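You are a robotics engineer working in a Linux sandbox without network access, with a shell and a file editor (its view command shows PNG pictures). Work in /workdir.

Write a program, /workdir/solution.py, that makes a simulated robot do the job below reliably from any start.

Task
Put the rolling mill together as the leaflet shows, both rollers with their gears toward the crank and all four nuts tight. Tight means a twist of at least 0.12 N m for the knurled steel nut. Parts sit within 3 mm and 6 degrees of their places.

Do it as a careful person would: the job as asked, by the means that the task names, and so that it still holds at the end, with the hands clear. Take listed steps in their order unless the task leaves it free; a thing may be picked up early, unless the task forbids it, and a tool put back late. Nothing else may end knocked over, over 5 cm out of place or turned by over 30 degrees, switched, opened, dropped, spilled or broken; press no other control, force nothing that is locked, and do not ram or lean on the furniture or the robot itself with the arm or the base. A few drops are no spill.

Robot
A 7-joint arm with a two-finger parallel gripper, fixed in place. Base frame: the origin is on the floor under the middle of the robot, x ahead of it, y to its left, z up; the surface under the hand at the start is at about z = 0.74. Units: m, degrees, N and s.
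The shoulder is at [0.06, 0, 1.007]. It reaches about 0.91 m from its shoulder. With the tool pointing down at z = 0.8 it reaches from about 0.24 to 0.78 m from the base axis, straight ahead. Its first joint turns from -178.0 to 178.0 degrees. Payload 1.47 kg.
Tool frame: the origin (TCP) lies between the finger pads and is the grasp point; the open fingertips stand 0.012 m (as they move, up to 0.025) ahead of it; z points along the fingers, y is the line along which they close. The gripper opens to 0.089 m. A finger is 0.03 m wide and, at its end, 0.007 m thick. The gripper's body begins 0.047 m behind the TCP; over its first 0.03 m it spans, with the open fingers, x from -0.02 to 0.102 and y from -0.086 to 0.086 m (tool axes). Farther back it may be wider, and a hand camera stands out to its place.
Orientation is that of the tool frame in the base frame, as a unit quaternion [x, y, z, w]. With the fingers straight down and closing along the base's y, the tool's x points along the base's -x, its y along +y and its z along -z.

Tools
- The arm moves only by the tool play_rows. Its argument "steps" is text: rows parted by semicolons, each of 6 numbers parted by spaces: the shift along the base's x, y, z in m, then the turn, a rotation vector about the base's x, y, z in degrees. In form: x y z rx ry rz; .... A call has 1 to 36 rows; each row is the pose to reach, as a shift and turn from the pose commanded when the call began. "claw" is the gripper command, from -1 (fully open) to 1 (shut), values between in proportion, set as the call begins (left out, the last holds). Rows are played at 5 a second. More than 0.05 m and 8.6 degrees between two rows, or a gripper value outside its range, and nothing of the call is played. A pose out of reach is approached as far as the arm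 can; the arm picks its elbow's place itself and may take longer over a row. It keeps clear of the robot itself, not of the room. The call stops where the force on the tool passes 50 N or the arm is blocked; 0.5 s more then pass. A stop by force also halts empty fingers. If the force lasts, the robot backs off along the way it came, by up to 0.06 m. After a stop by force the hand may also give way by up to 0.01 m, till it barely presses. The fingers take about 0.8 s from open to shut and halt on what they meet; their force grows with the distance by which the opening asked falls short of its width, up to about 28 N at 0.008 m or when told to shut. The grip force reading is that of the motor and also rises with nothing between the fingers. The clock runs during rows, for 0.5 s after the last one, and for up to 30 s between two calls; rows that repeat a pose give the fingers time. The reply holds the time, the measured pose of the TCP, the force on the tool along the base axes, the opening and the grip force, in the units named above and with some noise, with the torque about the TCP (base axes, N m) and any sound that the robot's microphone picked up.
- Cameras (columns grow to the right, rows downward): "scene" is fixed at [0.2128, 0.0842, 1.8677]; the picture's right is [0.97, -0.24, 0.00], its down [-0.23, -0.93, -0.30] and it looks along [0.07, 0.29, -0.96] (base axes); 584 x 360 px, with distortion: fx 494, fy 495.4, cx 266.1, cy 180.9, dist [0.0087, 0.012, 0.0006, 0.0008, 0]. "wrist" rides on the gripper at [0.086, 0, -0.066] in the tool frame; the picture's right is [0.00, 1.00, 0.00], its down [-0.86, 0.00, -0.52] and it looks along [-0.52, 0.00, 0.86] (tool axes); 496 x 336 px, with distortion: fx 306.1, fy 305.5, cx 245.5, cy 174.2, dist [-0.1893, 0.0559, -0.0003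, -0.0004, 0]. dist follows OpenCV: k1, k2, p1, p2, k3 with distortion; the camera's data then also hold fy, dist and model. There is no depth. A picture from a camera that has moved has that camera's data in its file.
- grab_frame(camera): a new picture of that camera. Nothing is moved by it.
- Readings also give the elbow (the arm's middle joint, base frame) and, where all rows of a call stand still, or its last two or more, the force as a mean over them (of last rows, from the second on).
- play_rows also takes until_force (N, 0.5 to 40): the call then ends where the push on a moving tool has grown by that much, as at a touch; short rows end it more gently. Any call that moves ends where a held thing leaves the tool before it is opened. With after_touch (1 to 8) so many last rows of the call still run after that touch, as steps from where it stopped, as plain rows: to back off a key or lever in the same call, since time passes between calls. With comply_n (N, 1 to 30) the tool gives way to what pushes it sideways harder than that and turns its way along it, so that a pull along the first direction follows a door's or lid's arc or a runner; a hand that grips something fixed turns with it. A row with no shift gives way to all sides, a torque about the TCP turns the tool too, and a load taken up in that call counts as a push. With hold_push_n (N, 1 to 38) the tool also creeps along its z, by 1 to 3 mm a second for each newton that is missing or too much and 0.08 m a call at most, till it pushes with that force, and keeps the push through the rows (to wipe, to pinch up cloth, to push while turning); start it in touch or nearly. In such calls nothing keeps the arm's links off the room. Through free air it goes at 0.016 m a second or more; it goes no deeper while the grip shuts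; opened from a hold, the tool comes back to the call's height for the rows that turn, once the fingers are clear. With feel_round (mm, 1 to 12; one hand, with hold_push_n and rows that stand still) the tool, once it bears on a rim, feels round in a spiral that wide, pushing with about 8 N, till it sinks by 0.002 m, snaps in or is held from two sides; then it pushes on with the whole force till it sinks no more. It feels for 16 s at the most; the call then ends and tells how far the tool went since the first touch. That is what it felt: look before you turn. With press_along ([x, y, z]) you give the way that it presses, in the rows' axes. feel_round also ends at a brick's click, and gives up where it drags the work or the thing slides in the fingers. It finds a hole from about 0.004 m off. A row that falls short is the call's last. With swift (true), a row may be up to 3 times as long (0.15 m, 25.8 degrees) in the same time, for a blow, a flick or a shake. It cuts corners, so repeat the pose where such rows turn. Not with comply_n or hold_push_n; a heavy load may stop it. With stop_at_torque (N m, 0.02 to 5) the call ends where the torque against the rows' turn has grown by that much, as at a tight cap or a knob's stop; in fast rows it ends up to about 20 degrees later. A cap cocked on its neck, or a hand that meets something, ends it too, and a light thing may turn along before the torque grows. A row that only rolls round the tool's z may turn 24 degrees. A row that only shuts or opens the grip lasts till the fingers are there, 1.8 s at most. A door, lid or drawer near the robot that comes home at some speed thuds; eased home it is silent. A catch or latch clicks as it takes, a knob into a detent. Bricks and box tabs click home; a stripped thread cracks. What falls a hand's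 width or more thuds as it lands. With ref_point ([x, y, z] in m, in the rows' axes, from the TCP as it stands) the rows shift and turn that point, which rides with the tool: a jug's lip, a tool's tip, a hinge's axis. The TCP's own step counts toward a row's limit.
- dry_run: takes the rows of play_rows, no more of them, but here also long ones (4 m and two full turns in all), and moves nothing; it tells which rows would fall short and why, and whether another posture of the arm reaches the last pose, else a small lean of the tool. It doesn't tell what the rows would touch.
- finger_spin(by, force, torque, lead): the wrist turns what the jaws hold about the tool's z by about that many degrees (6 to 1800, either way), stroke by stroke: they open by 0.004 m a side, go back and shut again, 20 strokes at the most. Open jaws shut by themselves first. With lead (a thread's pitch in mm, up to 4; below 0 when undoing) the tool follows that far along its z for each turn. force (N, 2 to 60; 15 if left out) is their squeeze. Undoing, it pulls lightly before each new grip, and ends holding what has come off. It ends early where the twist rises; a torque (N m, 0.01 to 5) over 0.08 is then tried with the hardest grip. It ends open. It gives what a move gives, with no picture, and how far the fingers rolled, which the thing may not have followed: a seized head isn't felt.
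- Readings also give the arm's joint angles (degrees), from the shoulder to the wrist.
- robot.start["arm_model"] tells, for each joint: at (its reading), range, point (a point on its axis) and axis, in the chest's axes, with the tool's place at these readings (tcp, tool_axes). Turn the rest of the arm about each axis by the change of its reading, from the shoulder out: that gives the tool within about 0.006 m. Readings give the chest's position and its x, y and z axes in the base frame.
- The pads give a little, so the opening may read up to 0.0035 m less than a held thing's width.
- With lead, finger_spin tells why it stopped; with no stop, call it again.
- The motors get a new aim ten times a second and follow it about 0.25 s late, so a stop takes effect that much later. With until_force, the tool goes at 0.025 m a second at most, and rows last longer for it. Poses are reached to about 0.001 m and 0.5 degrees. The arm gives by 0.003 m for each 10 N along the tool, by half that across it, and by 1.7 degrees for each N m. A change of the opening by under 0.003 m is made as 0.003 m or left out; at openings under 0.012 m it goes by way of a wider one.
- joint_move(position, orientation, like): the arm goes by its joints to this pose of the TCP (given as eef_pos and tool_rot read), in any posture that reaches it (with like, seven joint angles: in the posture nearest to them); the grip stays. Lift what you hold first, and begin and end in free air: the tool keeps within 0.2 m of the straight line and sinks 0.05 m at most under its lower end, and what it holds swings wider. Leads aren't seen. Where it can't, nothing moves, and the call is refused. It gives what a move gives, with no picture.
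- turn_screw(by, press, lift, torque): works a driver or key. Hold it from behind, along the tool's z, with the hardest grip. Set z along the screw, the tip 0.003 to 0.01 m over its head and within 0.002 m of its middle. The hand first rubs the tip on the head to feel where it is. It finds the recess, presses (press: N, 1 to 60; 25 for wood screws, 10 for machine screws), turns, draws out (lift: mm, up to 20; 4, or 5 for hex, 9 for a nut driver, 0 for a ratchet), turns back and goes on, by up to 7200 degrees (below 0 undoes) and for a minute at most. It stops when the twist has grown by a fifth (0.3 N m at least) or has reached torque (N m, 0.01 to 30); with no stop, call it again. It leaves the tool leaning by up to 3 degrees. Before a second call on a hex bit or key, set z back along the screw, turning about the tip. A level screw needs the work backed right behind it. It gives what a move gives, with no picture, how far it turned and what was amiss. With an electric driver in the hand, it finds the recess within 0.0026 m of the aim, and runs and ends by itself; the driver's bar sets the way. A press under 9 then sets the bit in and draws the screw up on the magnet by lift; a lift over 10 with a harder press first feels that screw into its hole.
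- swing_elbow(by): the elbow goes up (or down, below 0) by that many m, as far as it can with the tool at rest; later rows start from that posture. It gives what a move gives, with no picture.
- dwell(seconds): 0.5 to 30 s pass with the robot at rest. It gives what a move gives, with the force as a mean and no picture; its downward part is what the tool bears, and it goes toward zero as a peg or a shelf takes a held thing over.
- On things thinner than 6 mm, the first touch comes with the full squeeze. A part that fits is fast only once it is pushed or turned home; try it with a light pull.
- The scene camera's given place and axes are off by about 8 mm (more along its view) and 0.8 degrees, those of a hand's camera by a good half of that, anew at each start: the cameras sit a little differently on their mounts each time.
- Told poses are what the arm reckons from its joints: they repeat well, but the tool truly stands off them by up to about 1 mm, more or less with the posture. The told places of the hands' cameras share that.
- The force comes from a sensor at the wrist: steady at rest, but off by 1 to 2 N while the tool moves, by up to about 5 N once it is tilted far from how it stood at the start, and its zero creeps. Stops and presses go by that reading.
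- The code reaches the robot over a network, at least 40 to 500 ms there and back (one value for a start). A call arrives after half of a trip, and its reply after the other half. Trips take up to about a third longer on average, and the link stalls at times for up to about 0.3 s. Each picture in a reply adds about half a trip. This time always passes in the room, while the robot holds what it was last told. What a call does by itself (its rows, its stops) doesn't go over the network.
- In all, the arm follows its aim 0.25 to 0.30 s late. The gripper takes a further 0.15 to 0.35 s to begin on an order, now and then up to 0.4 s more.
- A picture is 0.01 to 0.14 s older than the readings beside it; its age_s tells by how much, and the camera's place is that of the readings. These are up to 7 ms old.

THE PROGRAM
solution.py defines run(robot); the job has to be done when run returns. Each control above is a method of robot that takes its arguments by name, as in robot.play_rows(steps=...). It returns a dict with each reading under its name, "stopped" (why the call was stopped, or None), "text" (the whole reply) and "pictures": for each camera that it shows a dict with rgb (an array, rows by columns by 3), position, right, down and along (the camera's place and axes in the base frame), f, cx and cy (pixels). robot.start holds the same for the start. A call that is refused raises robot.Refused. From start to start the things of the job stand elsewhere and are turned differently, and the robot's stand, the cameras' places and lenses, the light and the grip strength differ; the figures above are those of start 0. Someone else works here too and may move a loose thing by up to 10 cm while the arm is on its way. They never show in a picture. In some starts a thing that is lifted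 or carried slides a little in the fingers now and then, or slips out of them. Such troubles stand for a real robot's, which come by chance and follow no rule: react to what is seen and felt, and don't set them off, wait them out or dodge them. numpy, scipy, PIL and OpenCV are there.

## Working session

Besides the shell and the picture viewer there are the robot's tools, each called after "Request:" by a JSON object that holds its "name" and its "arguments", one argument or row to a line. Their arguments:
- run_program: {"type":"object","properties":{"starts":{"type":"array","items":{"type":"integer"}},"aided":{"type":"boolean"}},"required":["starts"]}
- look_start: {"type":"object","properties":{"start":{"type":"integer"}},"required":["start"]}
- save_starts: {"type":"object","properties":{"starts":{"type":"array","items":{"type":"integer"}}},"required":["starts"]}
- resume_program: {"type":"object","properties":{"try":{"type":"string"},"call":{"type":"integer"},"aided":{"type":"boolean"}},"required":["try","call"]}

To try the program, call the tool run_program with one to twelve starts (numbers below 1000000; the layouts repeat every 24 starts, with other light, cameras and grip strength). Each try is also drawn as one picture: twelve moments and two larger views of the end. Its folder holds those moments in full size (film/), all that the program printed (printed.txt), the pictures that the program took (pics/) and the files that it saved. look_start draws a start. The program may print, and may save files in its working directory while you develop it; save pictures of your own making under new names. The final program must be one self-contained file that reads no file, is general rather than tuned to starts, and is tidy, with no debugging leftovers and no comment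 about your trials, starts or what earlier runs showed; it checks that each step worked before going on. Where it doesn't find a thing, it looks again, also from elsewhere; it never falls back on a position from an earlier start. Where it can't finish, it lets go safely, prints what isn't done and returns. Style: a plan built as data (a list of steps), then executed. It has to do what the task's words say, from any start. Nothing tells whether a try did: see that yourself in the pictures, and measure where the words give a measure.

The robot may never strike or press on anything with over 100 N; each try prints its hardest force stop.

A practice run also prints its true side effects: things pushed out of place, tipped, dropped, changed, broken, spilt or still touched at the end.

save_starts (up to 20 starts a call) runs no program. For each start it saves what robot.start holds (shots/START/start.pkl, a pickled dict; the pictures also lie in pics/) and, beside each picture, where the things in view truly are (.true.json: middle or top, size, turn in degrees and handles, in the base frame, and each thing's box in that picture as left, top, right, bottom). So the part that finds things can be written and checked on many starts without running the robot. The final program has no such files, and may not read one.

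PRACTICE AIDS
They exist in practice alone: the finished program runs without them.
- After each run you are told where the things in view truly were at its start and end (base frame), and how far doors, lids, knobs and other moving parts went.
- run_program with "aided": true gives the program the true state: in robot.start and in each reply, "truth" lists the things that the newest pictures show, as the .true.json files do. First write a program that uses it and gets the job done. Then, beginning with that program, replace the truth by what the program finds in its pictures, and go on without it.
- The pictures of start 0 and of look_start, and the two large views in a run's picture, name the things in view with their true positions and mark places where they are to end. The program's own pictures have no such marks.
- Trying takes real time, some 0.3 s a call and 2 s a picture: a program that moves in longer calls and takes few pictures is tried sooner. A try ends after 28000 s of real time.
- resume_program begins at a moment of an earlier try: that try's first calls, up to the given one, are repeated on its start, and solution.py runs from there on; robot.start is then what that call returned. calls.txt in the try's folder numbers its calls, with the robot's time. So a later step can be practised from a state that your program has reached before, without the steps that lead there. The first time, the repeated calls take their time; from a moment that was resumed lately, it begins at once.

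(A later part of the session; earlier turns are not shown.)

```bash
cd /workdir && ls -la . src && cat src/s1_geometry.py src/s2_models.py
```

```text
.:
total 2220
drwxr-xr-x  8 agent agent    4096 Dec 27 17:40 .
drwxr-xr-x 22 root  root     4096 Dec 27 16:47 ..
-rw-r--r--  1 agent agent    4010 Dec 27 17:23 cal.pkl
-rw-r--r--  1 agent agent    4010 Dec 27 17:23 cal1.pkl
-rw-r--r--  1 agent agent    4010 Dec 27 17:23 cal2.pkl
-rw-r--r--  1 agent agent 2029284 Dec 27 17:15 col.pkl
-rw-r--r--  1 agent agent    3683 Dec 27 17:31 dev.py
-rw-r--r--  1 agent agent     667 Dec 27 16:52 kin.py
-rw-r--r--  1 agent agent    3471 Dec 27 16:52 lib0.py
-rw-r--r--  1 agent agent     440 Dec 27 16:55 m1.pkl
-rw-r--r--  1 agent agent    1525 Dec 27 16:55 m1.py
-rw-r--r--  1 agent agent     440 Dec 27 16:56 m2.pkl
-rw-r--r--  1 agent agent    1109 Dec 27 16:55 m2.py
-rw-r--r--  1 agent agent    2199 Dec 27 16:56 m3.py
-rw-r--r--  1 agent agent    3642 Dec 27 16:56 m4.py
-rw-r--r--  1 agent agent     440 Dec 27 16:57 m4_00.pkl
-rw-r--r--  1 agent agent     440 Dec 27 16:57 m4_10.pkl
-rw-r--r--  1 agent agent     440 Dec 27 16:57 m4_11.pkl
-rw-r--r--  1 agent agent    2017 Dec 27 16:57 m5.py
-rw-r--r--  1 agent agent     929 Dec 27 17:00 m6.py
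-rw-r--r--  1 agent agent     593 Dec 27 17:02 m7.py
-rw-r--r--  1 agent agent    1559 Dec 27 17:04 m8.py
-rw-r--r--  1 agent agent     638 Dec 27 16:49 mont.py
-rw-r--r--  1 agent agent   43856 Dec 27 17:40 parts.pkl
drwxr-xr-x  2 agent agent    4096 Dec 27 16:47 pics
drwxr-xr-x 20 agent agent    4096 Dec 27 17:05 runs
-rw-r--r--  1 agent agent    2078 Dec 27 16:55 shape.py
drwxr-xr-x 14 agent agent    4096 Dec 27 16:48 shots
-rw-r--r--  1 agent agent    4467 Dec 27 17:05 solution.py
drwxr-xr-x  2 agent agent    4096 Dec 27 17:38 src
drwxr-xr-x  3 agent agent    4096 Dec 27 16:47 start0
-rw-r--r--  1 agent agent    1665 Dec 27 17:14 t1.py
-rw-r--r--  1 agent agent    1520 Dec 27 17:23 t10.py
-rw-r--r--  1 agent agent    1107 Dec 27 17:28 t11.py
-rw-r--r--  1 agent agent     696 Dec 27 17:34 t12.py
-rw-r--r--  1 agent agent    1912 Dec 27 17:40 t13.py
-rw-r--r--  1 agent agent    2736 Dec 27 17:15 t2.py
-rw-r--r--  1 agent agent     438 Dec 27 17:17 t3.py
-rw-r--r--  1 agent agent     784 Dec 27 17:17 t4.py
-rw-r--r--  1 agent agent    1469 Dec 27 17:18 t5.py
-rw-r--r--  1 agent agent    1146 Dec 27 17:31 t6.py
-rw-r--r--  1 agent agent     756 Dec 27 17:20 t7.py
-rw-r--r--  1 agent agent    1460 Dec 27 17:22 t8.py
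-rw-r--r--  1 agent agent    1648 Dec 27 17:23 t9.py
-rw-r--r--  1 agent agent     803 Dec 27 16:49 tools.py
drwxr-xr-x  2 agent agent    4096 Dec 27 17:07 v
-rw-r--r--  1 agent agent    5573 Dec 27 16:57 vis.py

src:
total 64
drwxr-xr-x 2 agent agent  4096 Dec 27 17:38 .
drwxr-xr-x 8 agent agent  4096 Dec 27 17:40 ..
-rw-r--r-- 1 agent agent  6501 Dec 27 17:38 s1_geometry.py
-rw-r--r-- 1 agent agent  5181 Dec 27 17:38 s2_models.py
-rw-r--r-- 1 agent agent 14228 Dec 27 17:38 s3_vision.py
-rw-r--r-- 1 agent agent  6356 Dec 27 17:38 s4_bench.py
-rw-r--r-- 1 agent agent  5648 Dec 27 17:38 s5_arm.py
-rw-r--r-- 1 agent agent  6531 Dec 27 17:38 s6_grasp.py
"""Puts the rolling mill together in the order of its leaflet.

Lengths are in mm, angles in degrees and forces in N; a pose is a 4 x 4 matrix. The mill's
frame has its origin on the table under the middle of the posts, x toward the crank and z up.
"""
import functools
import itertools
from dataclasses import dataclass

import cv2
import numpy as np
from numpy.linalg import inv, norm
from scipy.spatial import cKDTree
from scipy.spatial.transform import Rotation


# ---------------------------------------------------------------------------- geometry

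X, Y, Z = np.eye(3)


def pose_of(position=(0, 0, 0), axes=np.eye(3)):
    pose = np.eye(4)
    pose[:3, :3], pose[:3, 3] = axes, position
    return pose


def shift(*xyz):
    return pose_of(np.hstack(xyz))


def turn(axis, degrees):
    return pose_of(axes=cv2.Rodrigues(axis * np.radians(degrees))[0])


def twist(motion):
    """The pose for a shift and a rotation vector, given as six numbers."""
    return shift(motion[:3]) @ turn(motion[3:], 1)


def rotation_vector(pose):
    return Rotation.from_matrix(pose[:3, :3]).as_rotvec(degrees=True)


def carry(pose, points):
    return points @ pose[:3, :3].T + pose[:3, 3]


def heading(vector):
    return np.degrees(np.arctan2(vector[1], vector[0]))


def angle_between(a, b):
    return np.degrees(np.arccos(np.clip(a @ b / norm(a) / norm(b), -1, 1)))


def spread(half, step):
    """Evenly spaced values from -half to half."""
    return np.linspace(-half, half, int(2 * half / step) + 2)


def circle(radius, count):
    angles = np.arange(count) * 2 * np.pi / count
    return radius * np.c_[np.cos(angles), np.sin(angles), np.zeros(count)]


class Solid:
    """A convex piece of a shape. `crisp` is how far its edges are trusted in a picture."""

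    def __init__(self, frame, half, crisp):
        self.frame, self.back = frame, inv(frame)
        self.half, self.crisp = np.array(half, float), crisp

    def cloud(self):
        """Points all over the surface."""
        return self.skin(3 if self.half.max() < 100 else 8)

    def slabs(self, eye, rays):
        """Where rays, in the solid's own frame, enter and leave each pair of its faces."""
        rays = np.where(abs(rays) < 1e-9, 1e-9, rays)
        a, b = (0.05 - self.half - eye) / rays, (self.half - 0.05 - eye) / rays
        return np.minimum(a, b), np.maximum(a, b)

    def hides(self, eye, points):
        eye = carry(self.back, eye)
        rays = carry(self.back, points) - eye
        enter, leave = self.span(eye, rays)
        return (enter < leave) & (leave > 0) & (enter < 1 - 0.3 / norm(rays, axis=1))

    def distance(self, points):
        excess = self.excess(carry(self.back, points))
        return norm(np.maximum(excess, 0), axis=1) + np.minimum(excess.max(1), 0)


class Box(Solid):
    def __init__(self, x, y, z, crisp=1.0):
        low, high = np.array([x, y, z], float).T
        super().__init__(shift((low + high) / 2), (high - low) / 2, crisp)
        self.hull = carry(self.frame, self.half * list(itertools.product((-1, 1), repeat=3)))

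    def excess(self, points):
        return abs(points) - self.half

    def span(self, eye, rays):
        enter, leave = self.slabs(eye, rays)
        return enter.max(1), leave.min(1)

    def skin(self, step):
        grid = np.stack(np.meshgrid(*(spread(h, step) for h in self.half)), -1).reshape(-1, 3)
        return carry(self.frame, grid[self.excess(grid).max(1) > -1e-6])

    def edges(self, eye, step):
        """Points along the edges, and the way the edge runs at each."""
        points, ways = [], []
        for axis, way in enumerate((X, Y, Z)):
            along = spread(max(self.half[axis] - step / 2, 0), step)[:, None] * way
            for corner in self.hull[self.hull[:, axis] > self.frame[axis, 3]]:
                points.append(corner - way * self.half[axis] + along)
                ways.append(np.tile(way, (len(along), 1)))
        return np.vstack(points), np.vstack(ways)


class Rod(Solid):
    """A cylinder between two points; with next to no length, it marks the rim of a hole."""

    def __init__(self, start, end, radius, crisp=1.0):
        start, end = np.array(start, float), np.array(end, float)
        axes = Rotation.align_vectors([end - start], [Z])[0].as_matrix()
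        super().__init__(pose_of((start + end) / 2, axes), (radius, radius, norm(end - start) / 2), crisp)
        self.hull = carry(self.frame, np.vstack([circle(radius, 16) + k * self.half[2] * Z for k in (-1, 1)]))

    def excess(self, points):
        return np.c_[norm(points[:, :2], axis=1), abs(points[:, 2])] - self.half[1:]

    def span(self, eye, rays):
        enter, leave = self.slabs(eye, rays)
        a, b = (rays[:, :2] ** 2).sum(1) + 1e-12, rays[:, :2] @ eye[:2]
        root = np.sqrt(np.maximum(b * b - a * (eye[:2] @ eye[:2] - (self.half[0] - 0.05) ** 2), 0))
        return np.maximum(enter[:, 2], (-b - root) / a), np.minimum(leave[:, 2], (-b + root) / a)

    def skin(self, step):
        radius, _, half = self.half
        rings = [(radius, z) for z in spread(half, step)]
        rings += [(r, z) for r in np.arange(step / 2, radius, step) for z in (-half, half)]
        return carry(self.frame, np.vstack([circle(r, int(6.3 * r / step) + 1) + z * Z for r, z in rings]))

    def edges(self, eye, step):
        """Points along the rims and the two sides seen from the eye, and the way they run."""
        radius, _, half = self.half
        rim = circle(radius, max(12, int(6.3 * radius / step)))
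        ends = (-half, half) if half > 0.1 else (half,)
        points, ways = [rim + z * Z for z in ends], [np.cross(Z, rim) / radius for _ in ends]
        eye = carry(self.back, eye) * (1, 1, 0)
        if half > 0.1 and norm(eye) > radius:
            along = spread(max(half - step / 2, 0), step)[:, None] * Z
            for side in (-1, 1):
                graze = turn(Z, side * np.degrees(np.arccos(radius / norm(eye))))
                points.append(carry(graze, eye * radius / norm(eye)) + along)
                ways.append(np.tile(Z, (len(along), 1)))
        return carry(self.frame, np.vstack(points)), np.vstack(ways) @ self.frame[:3, :3].T


def peg(x, y, radius, bottom, top, crisp=1.0):
    return Rod((x, y, bottom), (x, y, top), radius, crisp)


def hole(x, y, radius, z, crisp=2.0):
    return Rod((x, y, z - 0.01), (x, y, z + 0.01), radius, crisp)


def hull_of(shape, pose):
    return carry(pose, np.vstack([solid.hull for solid in shape]))


# ------------------------------------------------------------------ the mill and its parts

POSTS = [(-45, 30), (45, 30), (-45, -30), (45, -30)]
BASE_TOP, POST_TOP = 24, 130

MILL_BASE = [Box((-65.7, 91), (-47.8, 61), (0, BASE_TOP), crisp=0.05), Box((0.5, 23.5), (-83.5, 96), (0, 7.7), crisp=0.3),
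             Box((63, 90), (26, 59), (BASE_TOP, 66), crisp=0)]
MILL = MILL_BASE + [Rod((90, 42, 54), (106, 42, 54), 8, crisp=0), Rod((100, 42, 54), (105, 108, 102), 6, crisp=0),
                    Rod((100, 109, 103), (187, 109, 103), 12, crisp=0)]
MILL += [peg(x, y, 3.8, BASE_TOP + 1, 115) for x, y in POSTS] + [peg(x, y, 4, 115, POST_TOP - 2, crisp=0) for x, y in POSTS]
MILL += [hole(x, y, 3.1, POST_TOP - 0.3) for x, y in POSTS] + [peg(12, y, 4.5, 8, 10, crisp=0) for y in (-74, 86)]
TRAY = [Box((218, 382), (-40, 100), (0, 7))] + [Box((268, 332), (y - 22, y + 22), (7, 13)) for y in (-7, 67)]
TRAY_LIFT = 7.5
SHEET, SHEET_FOOT, SHEET_LEAN = [Box((-215, 215), (-6, 4), (0, 303))], [Box((-215, 215), (0, 165), (0, 3))], 28
BENCH = Box((-500, 560), (-262, 380), (-50, 200))

UPRIGHT, LYING, OVER = np.eye(4), turn(Y, 90), turn(Y, 180)


@dataclass(eq=False)
class Grip:
    """The jaws close along `axis` to `width`, on the patch between two corners."""
    axis: np.ndarray
    width: float
    low: tuple
    high: tuple


@dataclass(eq=False)
class Kind:
    """A kind of part. It looks the same after a turn by `symmetry` about its z."""
    name: str
    patches: dict
    symmetry: int
    grips: list
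    rests: list
    slides: bool = False

    def __post_init__(self):
        self.shape = [solid for solids in self.patches.values() for solid in solids]
        self.colour = next(filter(None, self.patches))
        points = hull_of(self.shape, np.eye(4))
        self.middle = (points.min(0) + points.max(0)) / 2
        self.rests = [shift(0, 0, -hull_of(self.shape, rest)[:, 2].min()) @ rest for rest in self.rests]


def bearing(name, colour, height):
    shape = [Box((-10, 10), (-40, -8.2), (0, height)), Box((-10, 10), (8.2, 40), (0, height)),
             Box((-10, 10), (-9, 9), (0, height - 8), crisp=0), hole(0, -30, 4.3, height), hole(0, 30, 4.3, height)]
    return Kind(name, {colour: shape}, 180, bar_grips(height), [UPRIGHT])


def bar_grips(height):
    return [Grip(X, 20, (0, -40, 0), (0, 40, height)), Grip(Y, 80, (-10, 0, 0), (10, 0, height))]


TALL_BEARING = bearing('tall bearing', 'bronze', 26)
LOW_BEARING = bearing('low bearing', 'brass', 16)
CAP = Kind('bearing cap', {'grey': [Box((-10, 10), (-40, 40), (0, 18)), hole(0, -30, 4.3, 18), hole(0, 30, 4.3, 18)]},
           180, bar_grips(18), [UPRIGHT], slides=True)
ROLLER = Kind('roller', {None: [peg(0, 0, 17.5, -33, 33, crisp=0.2)],
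                         'steel': [peg(0, 0, 10, -32, 32, crisp=0), peg(0, 0, 7.8, -60, 58)],
                         'grey': [peg(0, 0, 17.8, 58, 70)]},
              15, [Grip(Y, 35, (0, 0, -25), (0, 0, 33))], [LYING])
SPRING = Kind('spring', {'red': [peg(0, 0, 7.25, 0.7, 19.3), hole(0, 0, 4.85, 19.3, crisp=1), hole(0, 0, 5, 0, crisp=0)]},
              15, [Grip(Y, 15, (0, 0, 0), (0, 0, 20))], [UPRIGHT], slides=True)
BRIDGE = Kind('bridge', {'green': [Box((-34, 34), (-19, 19), (0, 12)), Box((34, 56), (-40, 40), (0, 12)),
                                   Box((-56, -34), (-40, 40), (0, 12)), *(hole(x, y, 4.6, 12) for x, y in POSTS),
                                   *(peg(x, 0, 3.75, 12, 24, crisp=0.3) for x in (-45, 0, 45))]},
              180, [Grip(Y, 38, (-30, 0, 0), (30, 0, 12))], [UPRIGHT])
NUT = Kind('nut', {'steel': [peg(0, 0, 7.5, 0, 10.8), peg(0, 0, 10.6, 10.8, 25.5)]},
           15, [Grip(Y, 21, (0, 0, 10.5), (0, 0, 25.5))], [LYING])
SMALL_GEAR = Kind('small gear', {'brass': [peg(0, 0, 17.5, 0, 8, crisp=0.5), peg(0, 0, 8.6, 8, 24), hole(0, 0, 4.4, 24)]},
                  15, [Grip(Y, 17.2, (0, 0, 8), (0, 0, 24))], [UPRIGHT])
LARGE_GEAR = Kind('large gear', {'brass': [peg(0, 0, 26.8, 0, 8, crisp=0.5)], None: [peg(0, 0, 7.6, 8, 51.5)],
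                                 'grey': [Rod((-33.5, 0, 44.5), (33.5, 0, 44.5), 4.2)]},
                  180, [Grip(Y, 15.2, (0, 0, 9), (0, 0, 51)), Grip(X, 67, (0, -4, 40), (0, 4, 49))]
                  + [Grip(carry(turn(Z, a), Y), 53, (0, 0, 0), (0, 0, 8)) for a in (-40, -20, 20, 40)], [UPRIGHT])
KINDS = [ROLLER, BRIDGE, LARGE_GEAR, TALL_BEARING, LOW_BEARING, CAP, SMALL_GEAR, SPRING, NUT]


def fingertip(width):
    """How far the fingertips stand ahead of the TCP; they swing on links."""
    return np.sqrt(55 ** 2 - (width / 2 - 9) ** 2) - 30


@functools.cache
def jaws(width):
    """The fingers, their links and the palm in the tool's frame, at that opening."""
    tip, half = fingertip(width), width / 2
    shape = [Box((-20, 20), (-half - 42, half + 42), (-77, -47))]
    for side in (-1, 1):
        shape += [Box((-x, x), sorted((side * half, side * (half + thick))), (-47, tip - behind))
                  for x, thick, behind in ((15, 7, 0), (15, 13, 15), (18, 20, 38))]
    return shape


WRIST = [Box((-42, 42), (-68, 68), (-150, -77)), Box((64, 107), (-23, 23), (-92, -44)),
         Box((20, 104), (-15, 15), (-150, -92)), peg(0, 0, 52, -295, -150)]
```

```bash
cd /workdir && cat src/s3_vision.py
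```

```text
# ------------------------------------------------------------------------------ vision

def camera_pose(picture):
    axes = Rotation.from_matrix(np.array([picture['right'], picture['down'], picture['along']]).T)
    return pose_of(1000 * np.array(picture['position']), axes.as_matrix())


class View:
    """A picture with the distortion taken out, and the pose of the camera that took it."""

    def __init__(self, picture, correction=np.eye(4), wood=None):
        rgb = np.asarray(picture['rgb'], np.float32)
        size = np.array(rgb.shape[1::-1])
        lens = np.array([[picture['f'], 0, picture['cx']],
                         [0, picture.get('fy', picture['f']), picture['cy']], [0, 0, 1]])
        self.lens = lens.copy()
        self.lens[:2, 2] += size // 12
        u, v = cv2.initUndistortRectifyMap(lens, np.array(picture.get('dist', [0] * 5), float), None, self.lens,
                                           tuple(size + size // 12 * 2), cv2.CV_32FC1)
        self.rgb = np.maximum(cv2.remap(cv2.GaussianBlur(rgb, (0, 0), 0.6), u, v, cv2.INTER_CUBIC,
                                        borderMode=cv2.BORDER_REPLICATE), 0)
        self.blind = (u < 2) | (v < 2) | (u > size[0] - 3) | (v > size[1] - 3)
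        self.told = camera_pose(picture)
        self.pose = self.told @ correction
        self.colours = colours_of(self.rgb, wood_colour(self.rgb) if wood is None else wood)
        self.hand = [], np.eye(4)

    def pixels(self, points, pose=np.eye(4)):
        seen = carry(inv(self.pose) @ pose, points) @ self.lens.T
        return seen[..., :2] / np.maximum(seen[..., 2:], 10)

    def on_level(self, pixels, height):
        """The points at that height which the pixels show."""
        rays = np.insert(pixels, 2, 1, axis=-1) @ (self.pose[:3, :3] @ inv(self.lens)).T
        return self.pose[:3, 3] + rays * (height - self.pose[2, 3]) / np.minimum(rays[..., 2:], -0.05)

    def slant(self, point):
        """How far from straight above the point is seen."""
        return angle_between(self.pose[:3, 3] - point, Z)

    def scale(self, point):
        """Pixels per mm at that point."""
        return self.lens[0, 0] / max(carry(inv(self.pose), point)[2], 10)

    def sees(self, points):
        """Whether the box round these points overlaps the picture."""
        ahead = carry(inv(self.pose), points)[:, 2].max() > 20
        pixels = self.pixels(points)
        return ahead and (pixels.max(0) > 0).all() and (pixels.min(0) < self.blind.shape[::-1]).all()

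    def silhouette(self, shape, pose, corner=(0, 0), size=None):
        mask = np.zeros(self.blind.shape if size is None else size[::-1], np.uint8)
        for solid in shape:
            points = np.clip(self.pixels(solid.hull, pose) - corner, -9000, 9000)
            cv2.fillConvexPoly(mask, cv2.convexHull(np.int32(np.round(points * 16))), 1, shift=4)
        return mask


def sample(image, pixels, outside=0):
    """Values of an image at pixels given as an array of n by m by 2."""
    return cv2.remap(np.float32(image), np.float32(pixels), None, cv2.INTER_LINEAR, borderValue=outside)


def outline(view, shape, pose, others):
    """The edges of a shape that a view shows: points, their pixels, normals there, and weights."""
    eye = carry(inv(pose), view.pose[:3, 3])
    step = 3 / view.scale(pose[:3, 3])
    pieces = [(*solid.edges(eye, step), solid.crisp) for solid in shape if solid.crisp]
    points, ways = (np.vstack([piece[k] for piece in pieces]) for k in (0, 1))
    weights = np.hstack([np.full(len(piece[0]), piece[2]) for piece in pieces])
    pixels = view.pixels(points, pose)
    shown = sample(view.blind, pixels[None], 1)[0] < 0.1
    for solids, where in [(shape, pose), *others]:
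        for solid in solids:
            shown[shown] = ~solid.hides(carry(inv(where), view.pose[:3, 3]), carry(inv(where) @ pose, points[shown]))
    ways = view.pixels(points + 0.1 * ways, pose) - pixels
    normals = ways[:, ::-1] * (-1, 1) / (norm(ways, axis=1, keepdims=True) + 1e-9)
    return points[shown], pixels[shown], normals[shown], weights[shown]


def seek_edges(view, pixels, normals, reach, colour=None, mask=None):
    """How far along each normal the picture has an edge, and how clear that edge is.

    On the border of the mask, an edge counts for more where the colour lies on its inner side.
    """
    steps = np.arange(-reach - 3, reach + 3.1, 0.5)
    lines = pixels[:, None] + normals[:, None] * steps[:, None]
    beside = normals[:, None, ::-1] * (1, -1)
    profile = sum(sample(view.rgb, lines + k * beside) for k in (-1, 0, 1)) / 3
    profile /= profile.mean((1, 2), keepdims=True) + 40
    slope = norm(profile[:, 6:-4] - profile[:, 4:-6], axis=2)
    before, middle, after, steps = slope[:, :-2], slope[:, 1:-1], slope[:, 2:], steps[6:-6]
    favour = np.ones_like(middle)
    if colour:
        inner = sample(mask, pixels[:, None] + normals[:, None] * [[-2.5], [2.5]]) @ (1, -1)
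        total = np.cumsum(sample(view.colours[colour], lines), axis=1)
        fall = (2 * total[:, 6:-6] - total[:, :-12] - total[:, 12:]) / 6
        favour = np.where(abs(inner[:, None]) > 0.9, np.clip(0.15 + fall * inner[:, None], 0.05, 1), 1)
    score = ((middle >= before) & (middle > after)) * np.sqrt(middle) * favour * np.exp(-(steps / reach) ** 2)
    best = np.arange(len(pixels)), score.argmax(1)
    bend = np.minimum(before[best] - 2 * middle[best] + after[best], -1e-9)
    offsets = steps[best[1]] + np.clip(0.25 * (before[best] - after[best]) / bend, -0.25, 0.25)
    return offsets, np.clip((middle[best] - 0.02) / 0.1, 0, 1) * (score[best] > 0) * favour[best]


def solve(slopes, offsets, weights, width, stiffness):
    """Least squares that discount offsets much wider than `width`."""
    change = np.zeros(slopes.shape[1])
    for _ in range(6):
        trust = weights / (1 + ((offsets - slopes @ change) / width) ** 2) ** 1.5
        change = np.linalg.solve(slopes.T @ (slopes * trust[:, None]) + stiffness * np.eye(len(change)),
                                 slopes.T @ (trust * offsets))
    return change


def motions_in(frame, freedoms):
    """Unit shifts and turns (named x, y, z and a, b, c) of a frame, as its parent sees them."""
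    motions = []
    for letter in freedoms:
        index = 'xyzabc'.index(letter)
        axis = frame[:3, index % 3]
        motions.append(np.r_[axis, 0, 0, 0] if index < 3 else np.r_[np.cross(frame[:3, 3], np.radians(axis)), axis])
    return np.array(motions)


def edge_equations(view, shape, pose, motions, reach, colour, others):
    """For each edge point: its response to the motions, its offset, its weight and how clear it is."""
    points, pixels, normals, weights = outline(view, shape, pose, others)
    if len(points) < 8:
        return None
    points = carry(inv(view.pose) @ pose, points)
    slopes = []
    for motion in motions:
        moved = (motion[:3] + np.cross(np.radians(motion[3:]), points)) @ view.lens.T
        slopes.append(((moved[:, :2] - pixels * moved[:, 2:]) * normals).sum(1) / points[:, 2])
    mask = view.silhouette(shape, pose) if colour else None
    offsets, clear = seek_edges(view, pixels, normals, reach, colour, mask)
    return np.array(slopes).T, offsets, weights, clear


def fit(view, shape, pose, freedoms, reaches, axes=np.eye(4), colour=None, others=(), stiffness=0.05):
    """Moves a shape, with the given freedoms along `axes`, till its edges lie on those in the view.

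    Returns its pose and the share of its edges that were found.
    """
    share = 0
    for reach in reaches:
        pivot = pose_of(hull_of(shape, pose).mean(0), axes[:3, :3])
        rows = edge_equations(view, shape, pose, motions_in(inv(view.pose) @ pivot, freedoms), reach, colour, others)
        if rows is None:
            return pose, 0
        slopes, offsets, weights, clear = rows
        change = solve(slopes, offsets, weights * clear, reach / 3, stiffness)
        share = np.average((abs(offsets - slopes @ change) < 0.8) & (clear > 0.15), weights=weights)
        pose = pivot @ twist(change @ motions_in(np.eye(4), freedoms)) @ inv(pivot) @ pose
    return pose, share


def calibrate(views, things, reaches, colour=None):
    """Fits, all at once, the camera's place on its mount, the table's height and the things on it.

    Moves the views' cameras; returns the things' poses and the share of edges that were found.
    """
    shapes, poses = map(list, zip(*things))
    for reach in reaches:
        blocks = []
        for view, (k, shape) in itertools.product(views, enumerate(shapes)):
            if view.sees(hull_of(shape, poses[k])):
                motions = np.vstack([motions_in(inv(view.pose) @ shift(poses[k][:3, 3]), 'xycz'), -np.eye(6)])
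                rows = edge_equations(view, shape, poses[k], motions, reach, colour, [view.hand, (shapes[0], poses[0])])
                if rows:
                    slopes = np.zeros((len(rows[0]), 3 * len(shapes) + 7))
                    slopes[:, 3 * k:3 * k + 3], slopes[:, -7:] = rows[0][:, :3], rows[0][:, 3:]
                    blocks.append((slopes, *rows[1:]))
        slopes, offsets, weights, clear = (np.concatenate(column) for column in zip(*blocks))
        change = solve(slopes, offsets, weights * clear, reach / 3, 0.02)
        for k, (x, y, yaw) in enumerate(change[:-7].reshape(-1, 3)):
            place = poses[k][:3, 3]
            poses[k] = shift(place + (x, y, change[-7])) @ turn(Z, yaw) @ shift(-place) @ poses[k]
        for view in views:
            view.pose = view.pose @ twist(change[-6:])
    return poses, np.average((abs(offsets - slopes @ change) < 0.8) & (clear > 0.15), weights=weights)


def ramp(value, low, high):
    return np.clip((value - low) / (high - low), 0, 1)


def wood_colour(rgb):
    """The usual colour of the table: the median of a picture's warm pixels."""
    red, green, blue = np.moveaxis(rgb, 2, 0)
    warm = (red > 1.08 * green) & (green > 1.08 * blue) & (red < 1.7 * green) & (green < 1.7 * blue)
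    return np.median(rgb[warm], axis=0) if warm.mean() > 0.02 else np.array([110.0, 87.0, 66.0])


def colours_of(rgb, wood):
    """How far each pixel has each of the parts' colours, judged against the table's wood."""
    red, green, blue = np.moveaxis(np.log((cv2.GaussianBlur(rgb, (0, 0), 0.7) + 10) / (wood + 10)), 2, 0)
    warm, yellow = red - blue, 2 * green - red - blue
    glare = ramp(rgb[..., 0], 210, 230) * ramp(green, 0.45, 0.65)
    woody = np.float32((warm > -0.28) & (warm < 0.15))
    sheen = cv2.blur(np.float32(warm) * woody, (45, 45)) / (cv2.blur(woody, (45, 45)) + 0.05)
    grey = ramp(sheen - warm, 0.09, 0.27) * ramp(-yellow, -0.22, -0.12)
    return {'bronze': np.maximum(ramp(warm, 0.16, 0.32) * ramp(-yellow, -0.42, -0.28) * ramp(yellow, -0.25, -0.1), 0.8 * glare),
            'brass': np.maximum(ramp(yellow, 0.2, 0.4) * ramp(warm, -0.15, 0.1), 0.8 * glare),
            'green': ramp(green - red, 0.16, 0.3) * ramp(yellow, 0.08, 0.18) * ramp(-warm, 0.1, 0.25),
            'red': ramp(-yellow, 0.18, 0.45) * ramp(red - green, 0.05, 0.2),
            'grey': np.maximum(grey * (1 - glare), ramp(-green, 0.65, 0.95) * ramp(-warm, -0.25, -0.1)),
            'paper': ramp(-warm, 0.1, 0.25),
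            'steel': np.maximum(grey, glare)}


def stencils(view, patches, pose):
    """A window round a part; in it, where each of its colours should be, and a rim where none should."""
    pixels = view.pixels(np.vstack([hull_of(shape, pose) for shape in patches.values()]))
    corner = np.floor(pixels.min(0)) - 6
    size = np.minimum(np.ceil(pixels.max(0)) + 7 - corner, 700).astype(int)
    insides, whole = {}, np.zeros(size[::-1], np.uint8)
    for colour, shape in reversed(patches.items()):
        silhouette = view.silhouette(shape, pose, corner, size)
        if colour:
            insides[colour] = (silhouette > 0) & ~grown(whole, 1)
        whole |= silhouette
    return corner, size, insides, grown(whole, 5) & ~grown(whole, 1)


def grown(mask, pixels):
    return cv2.dilate(mask, np.ones((3, 3)), iterations=pixels) > 0


def window(image, corner, size):
    return cv2.warpAffine(np.float32(image), np.c_[np.eye(2), -np.asarray(corner)], tuple(size))


def agreement(view, patches, pose, masked):
    """How well a part at that pose explains the view (1 at best), and how much of it shows."""
    corner, size, insides, rim = stencils(view, patches, pose)
    clear = window(~masked, corner, size)
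    scores, shown = [], []
    for colour, inside in insides.items():
        seen = window(view.colours[colour], corner, size) * clear
        scores.append((seen * inside).sum() / max((clear * inside).sum(), 1) - (seen * rim).sum() / max((clear * rim).sum(), 1))
        shown.append((clear * inside).sum() / max(inside.sum(), 1))
    return np.mean(scores), np.mean(shown)


def match(view, patches, poses, play, masked):
    """Slides each pose of a part over the view, by `play` pixels each way; gives the best score and pose."""
    evidence = {colour: np.where(masked, 0, view.colours[colour] - 0.5) for colour in patches if colour}
    best = -1, None
    for pose in poses:
        corner, size, insides, rim = stencils(view, patches, pose)
        response = sum(cv2.matchTemplate(window(evidence[colour], corner - play, size + 2 * play),
                                         np.float32(inside / max(inside.sum(), 1) - rim / max(rim.sum(), 1)), cv2.TM_CCORR)
                       for colour, inside in insides.items())
        _, score, _, spot = cv2.minMaxLoc(response / len(insides))
        if score > best[0]:
            middle = hull_of(next(iter(patches.values())), pose).mean(0)
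            best = score, shift(view.on_level(view.pixels(middle) + spot - play, middle[2]) - middle) @ pose
    return best


def blobs(view, colour, masked):
    """The half sizes, areas and middles of the unmasked patches of a colour, the largest first."""
    mask = cv2.morphologyEx(np.uint8((view.colours[colour] > 0.5) & ~masked), cv2.MORPH_OPEN, np.ones((2, 2)))
    stats = cv2.connectedComponentsWithStats(cv2.morphologyEx(mask, cv2.MORPH_CLOSE, np.ones((5, 5))))[2][1:]
    return [(row[2:4] // 2, row[4], row[:2] + row[2:4] / 2) for row in stats[np.argsort(-stats[:, 4])]]
```

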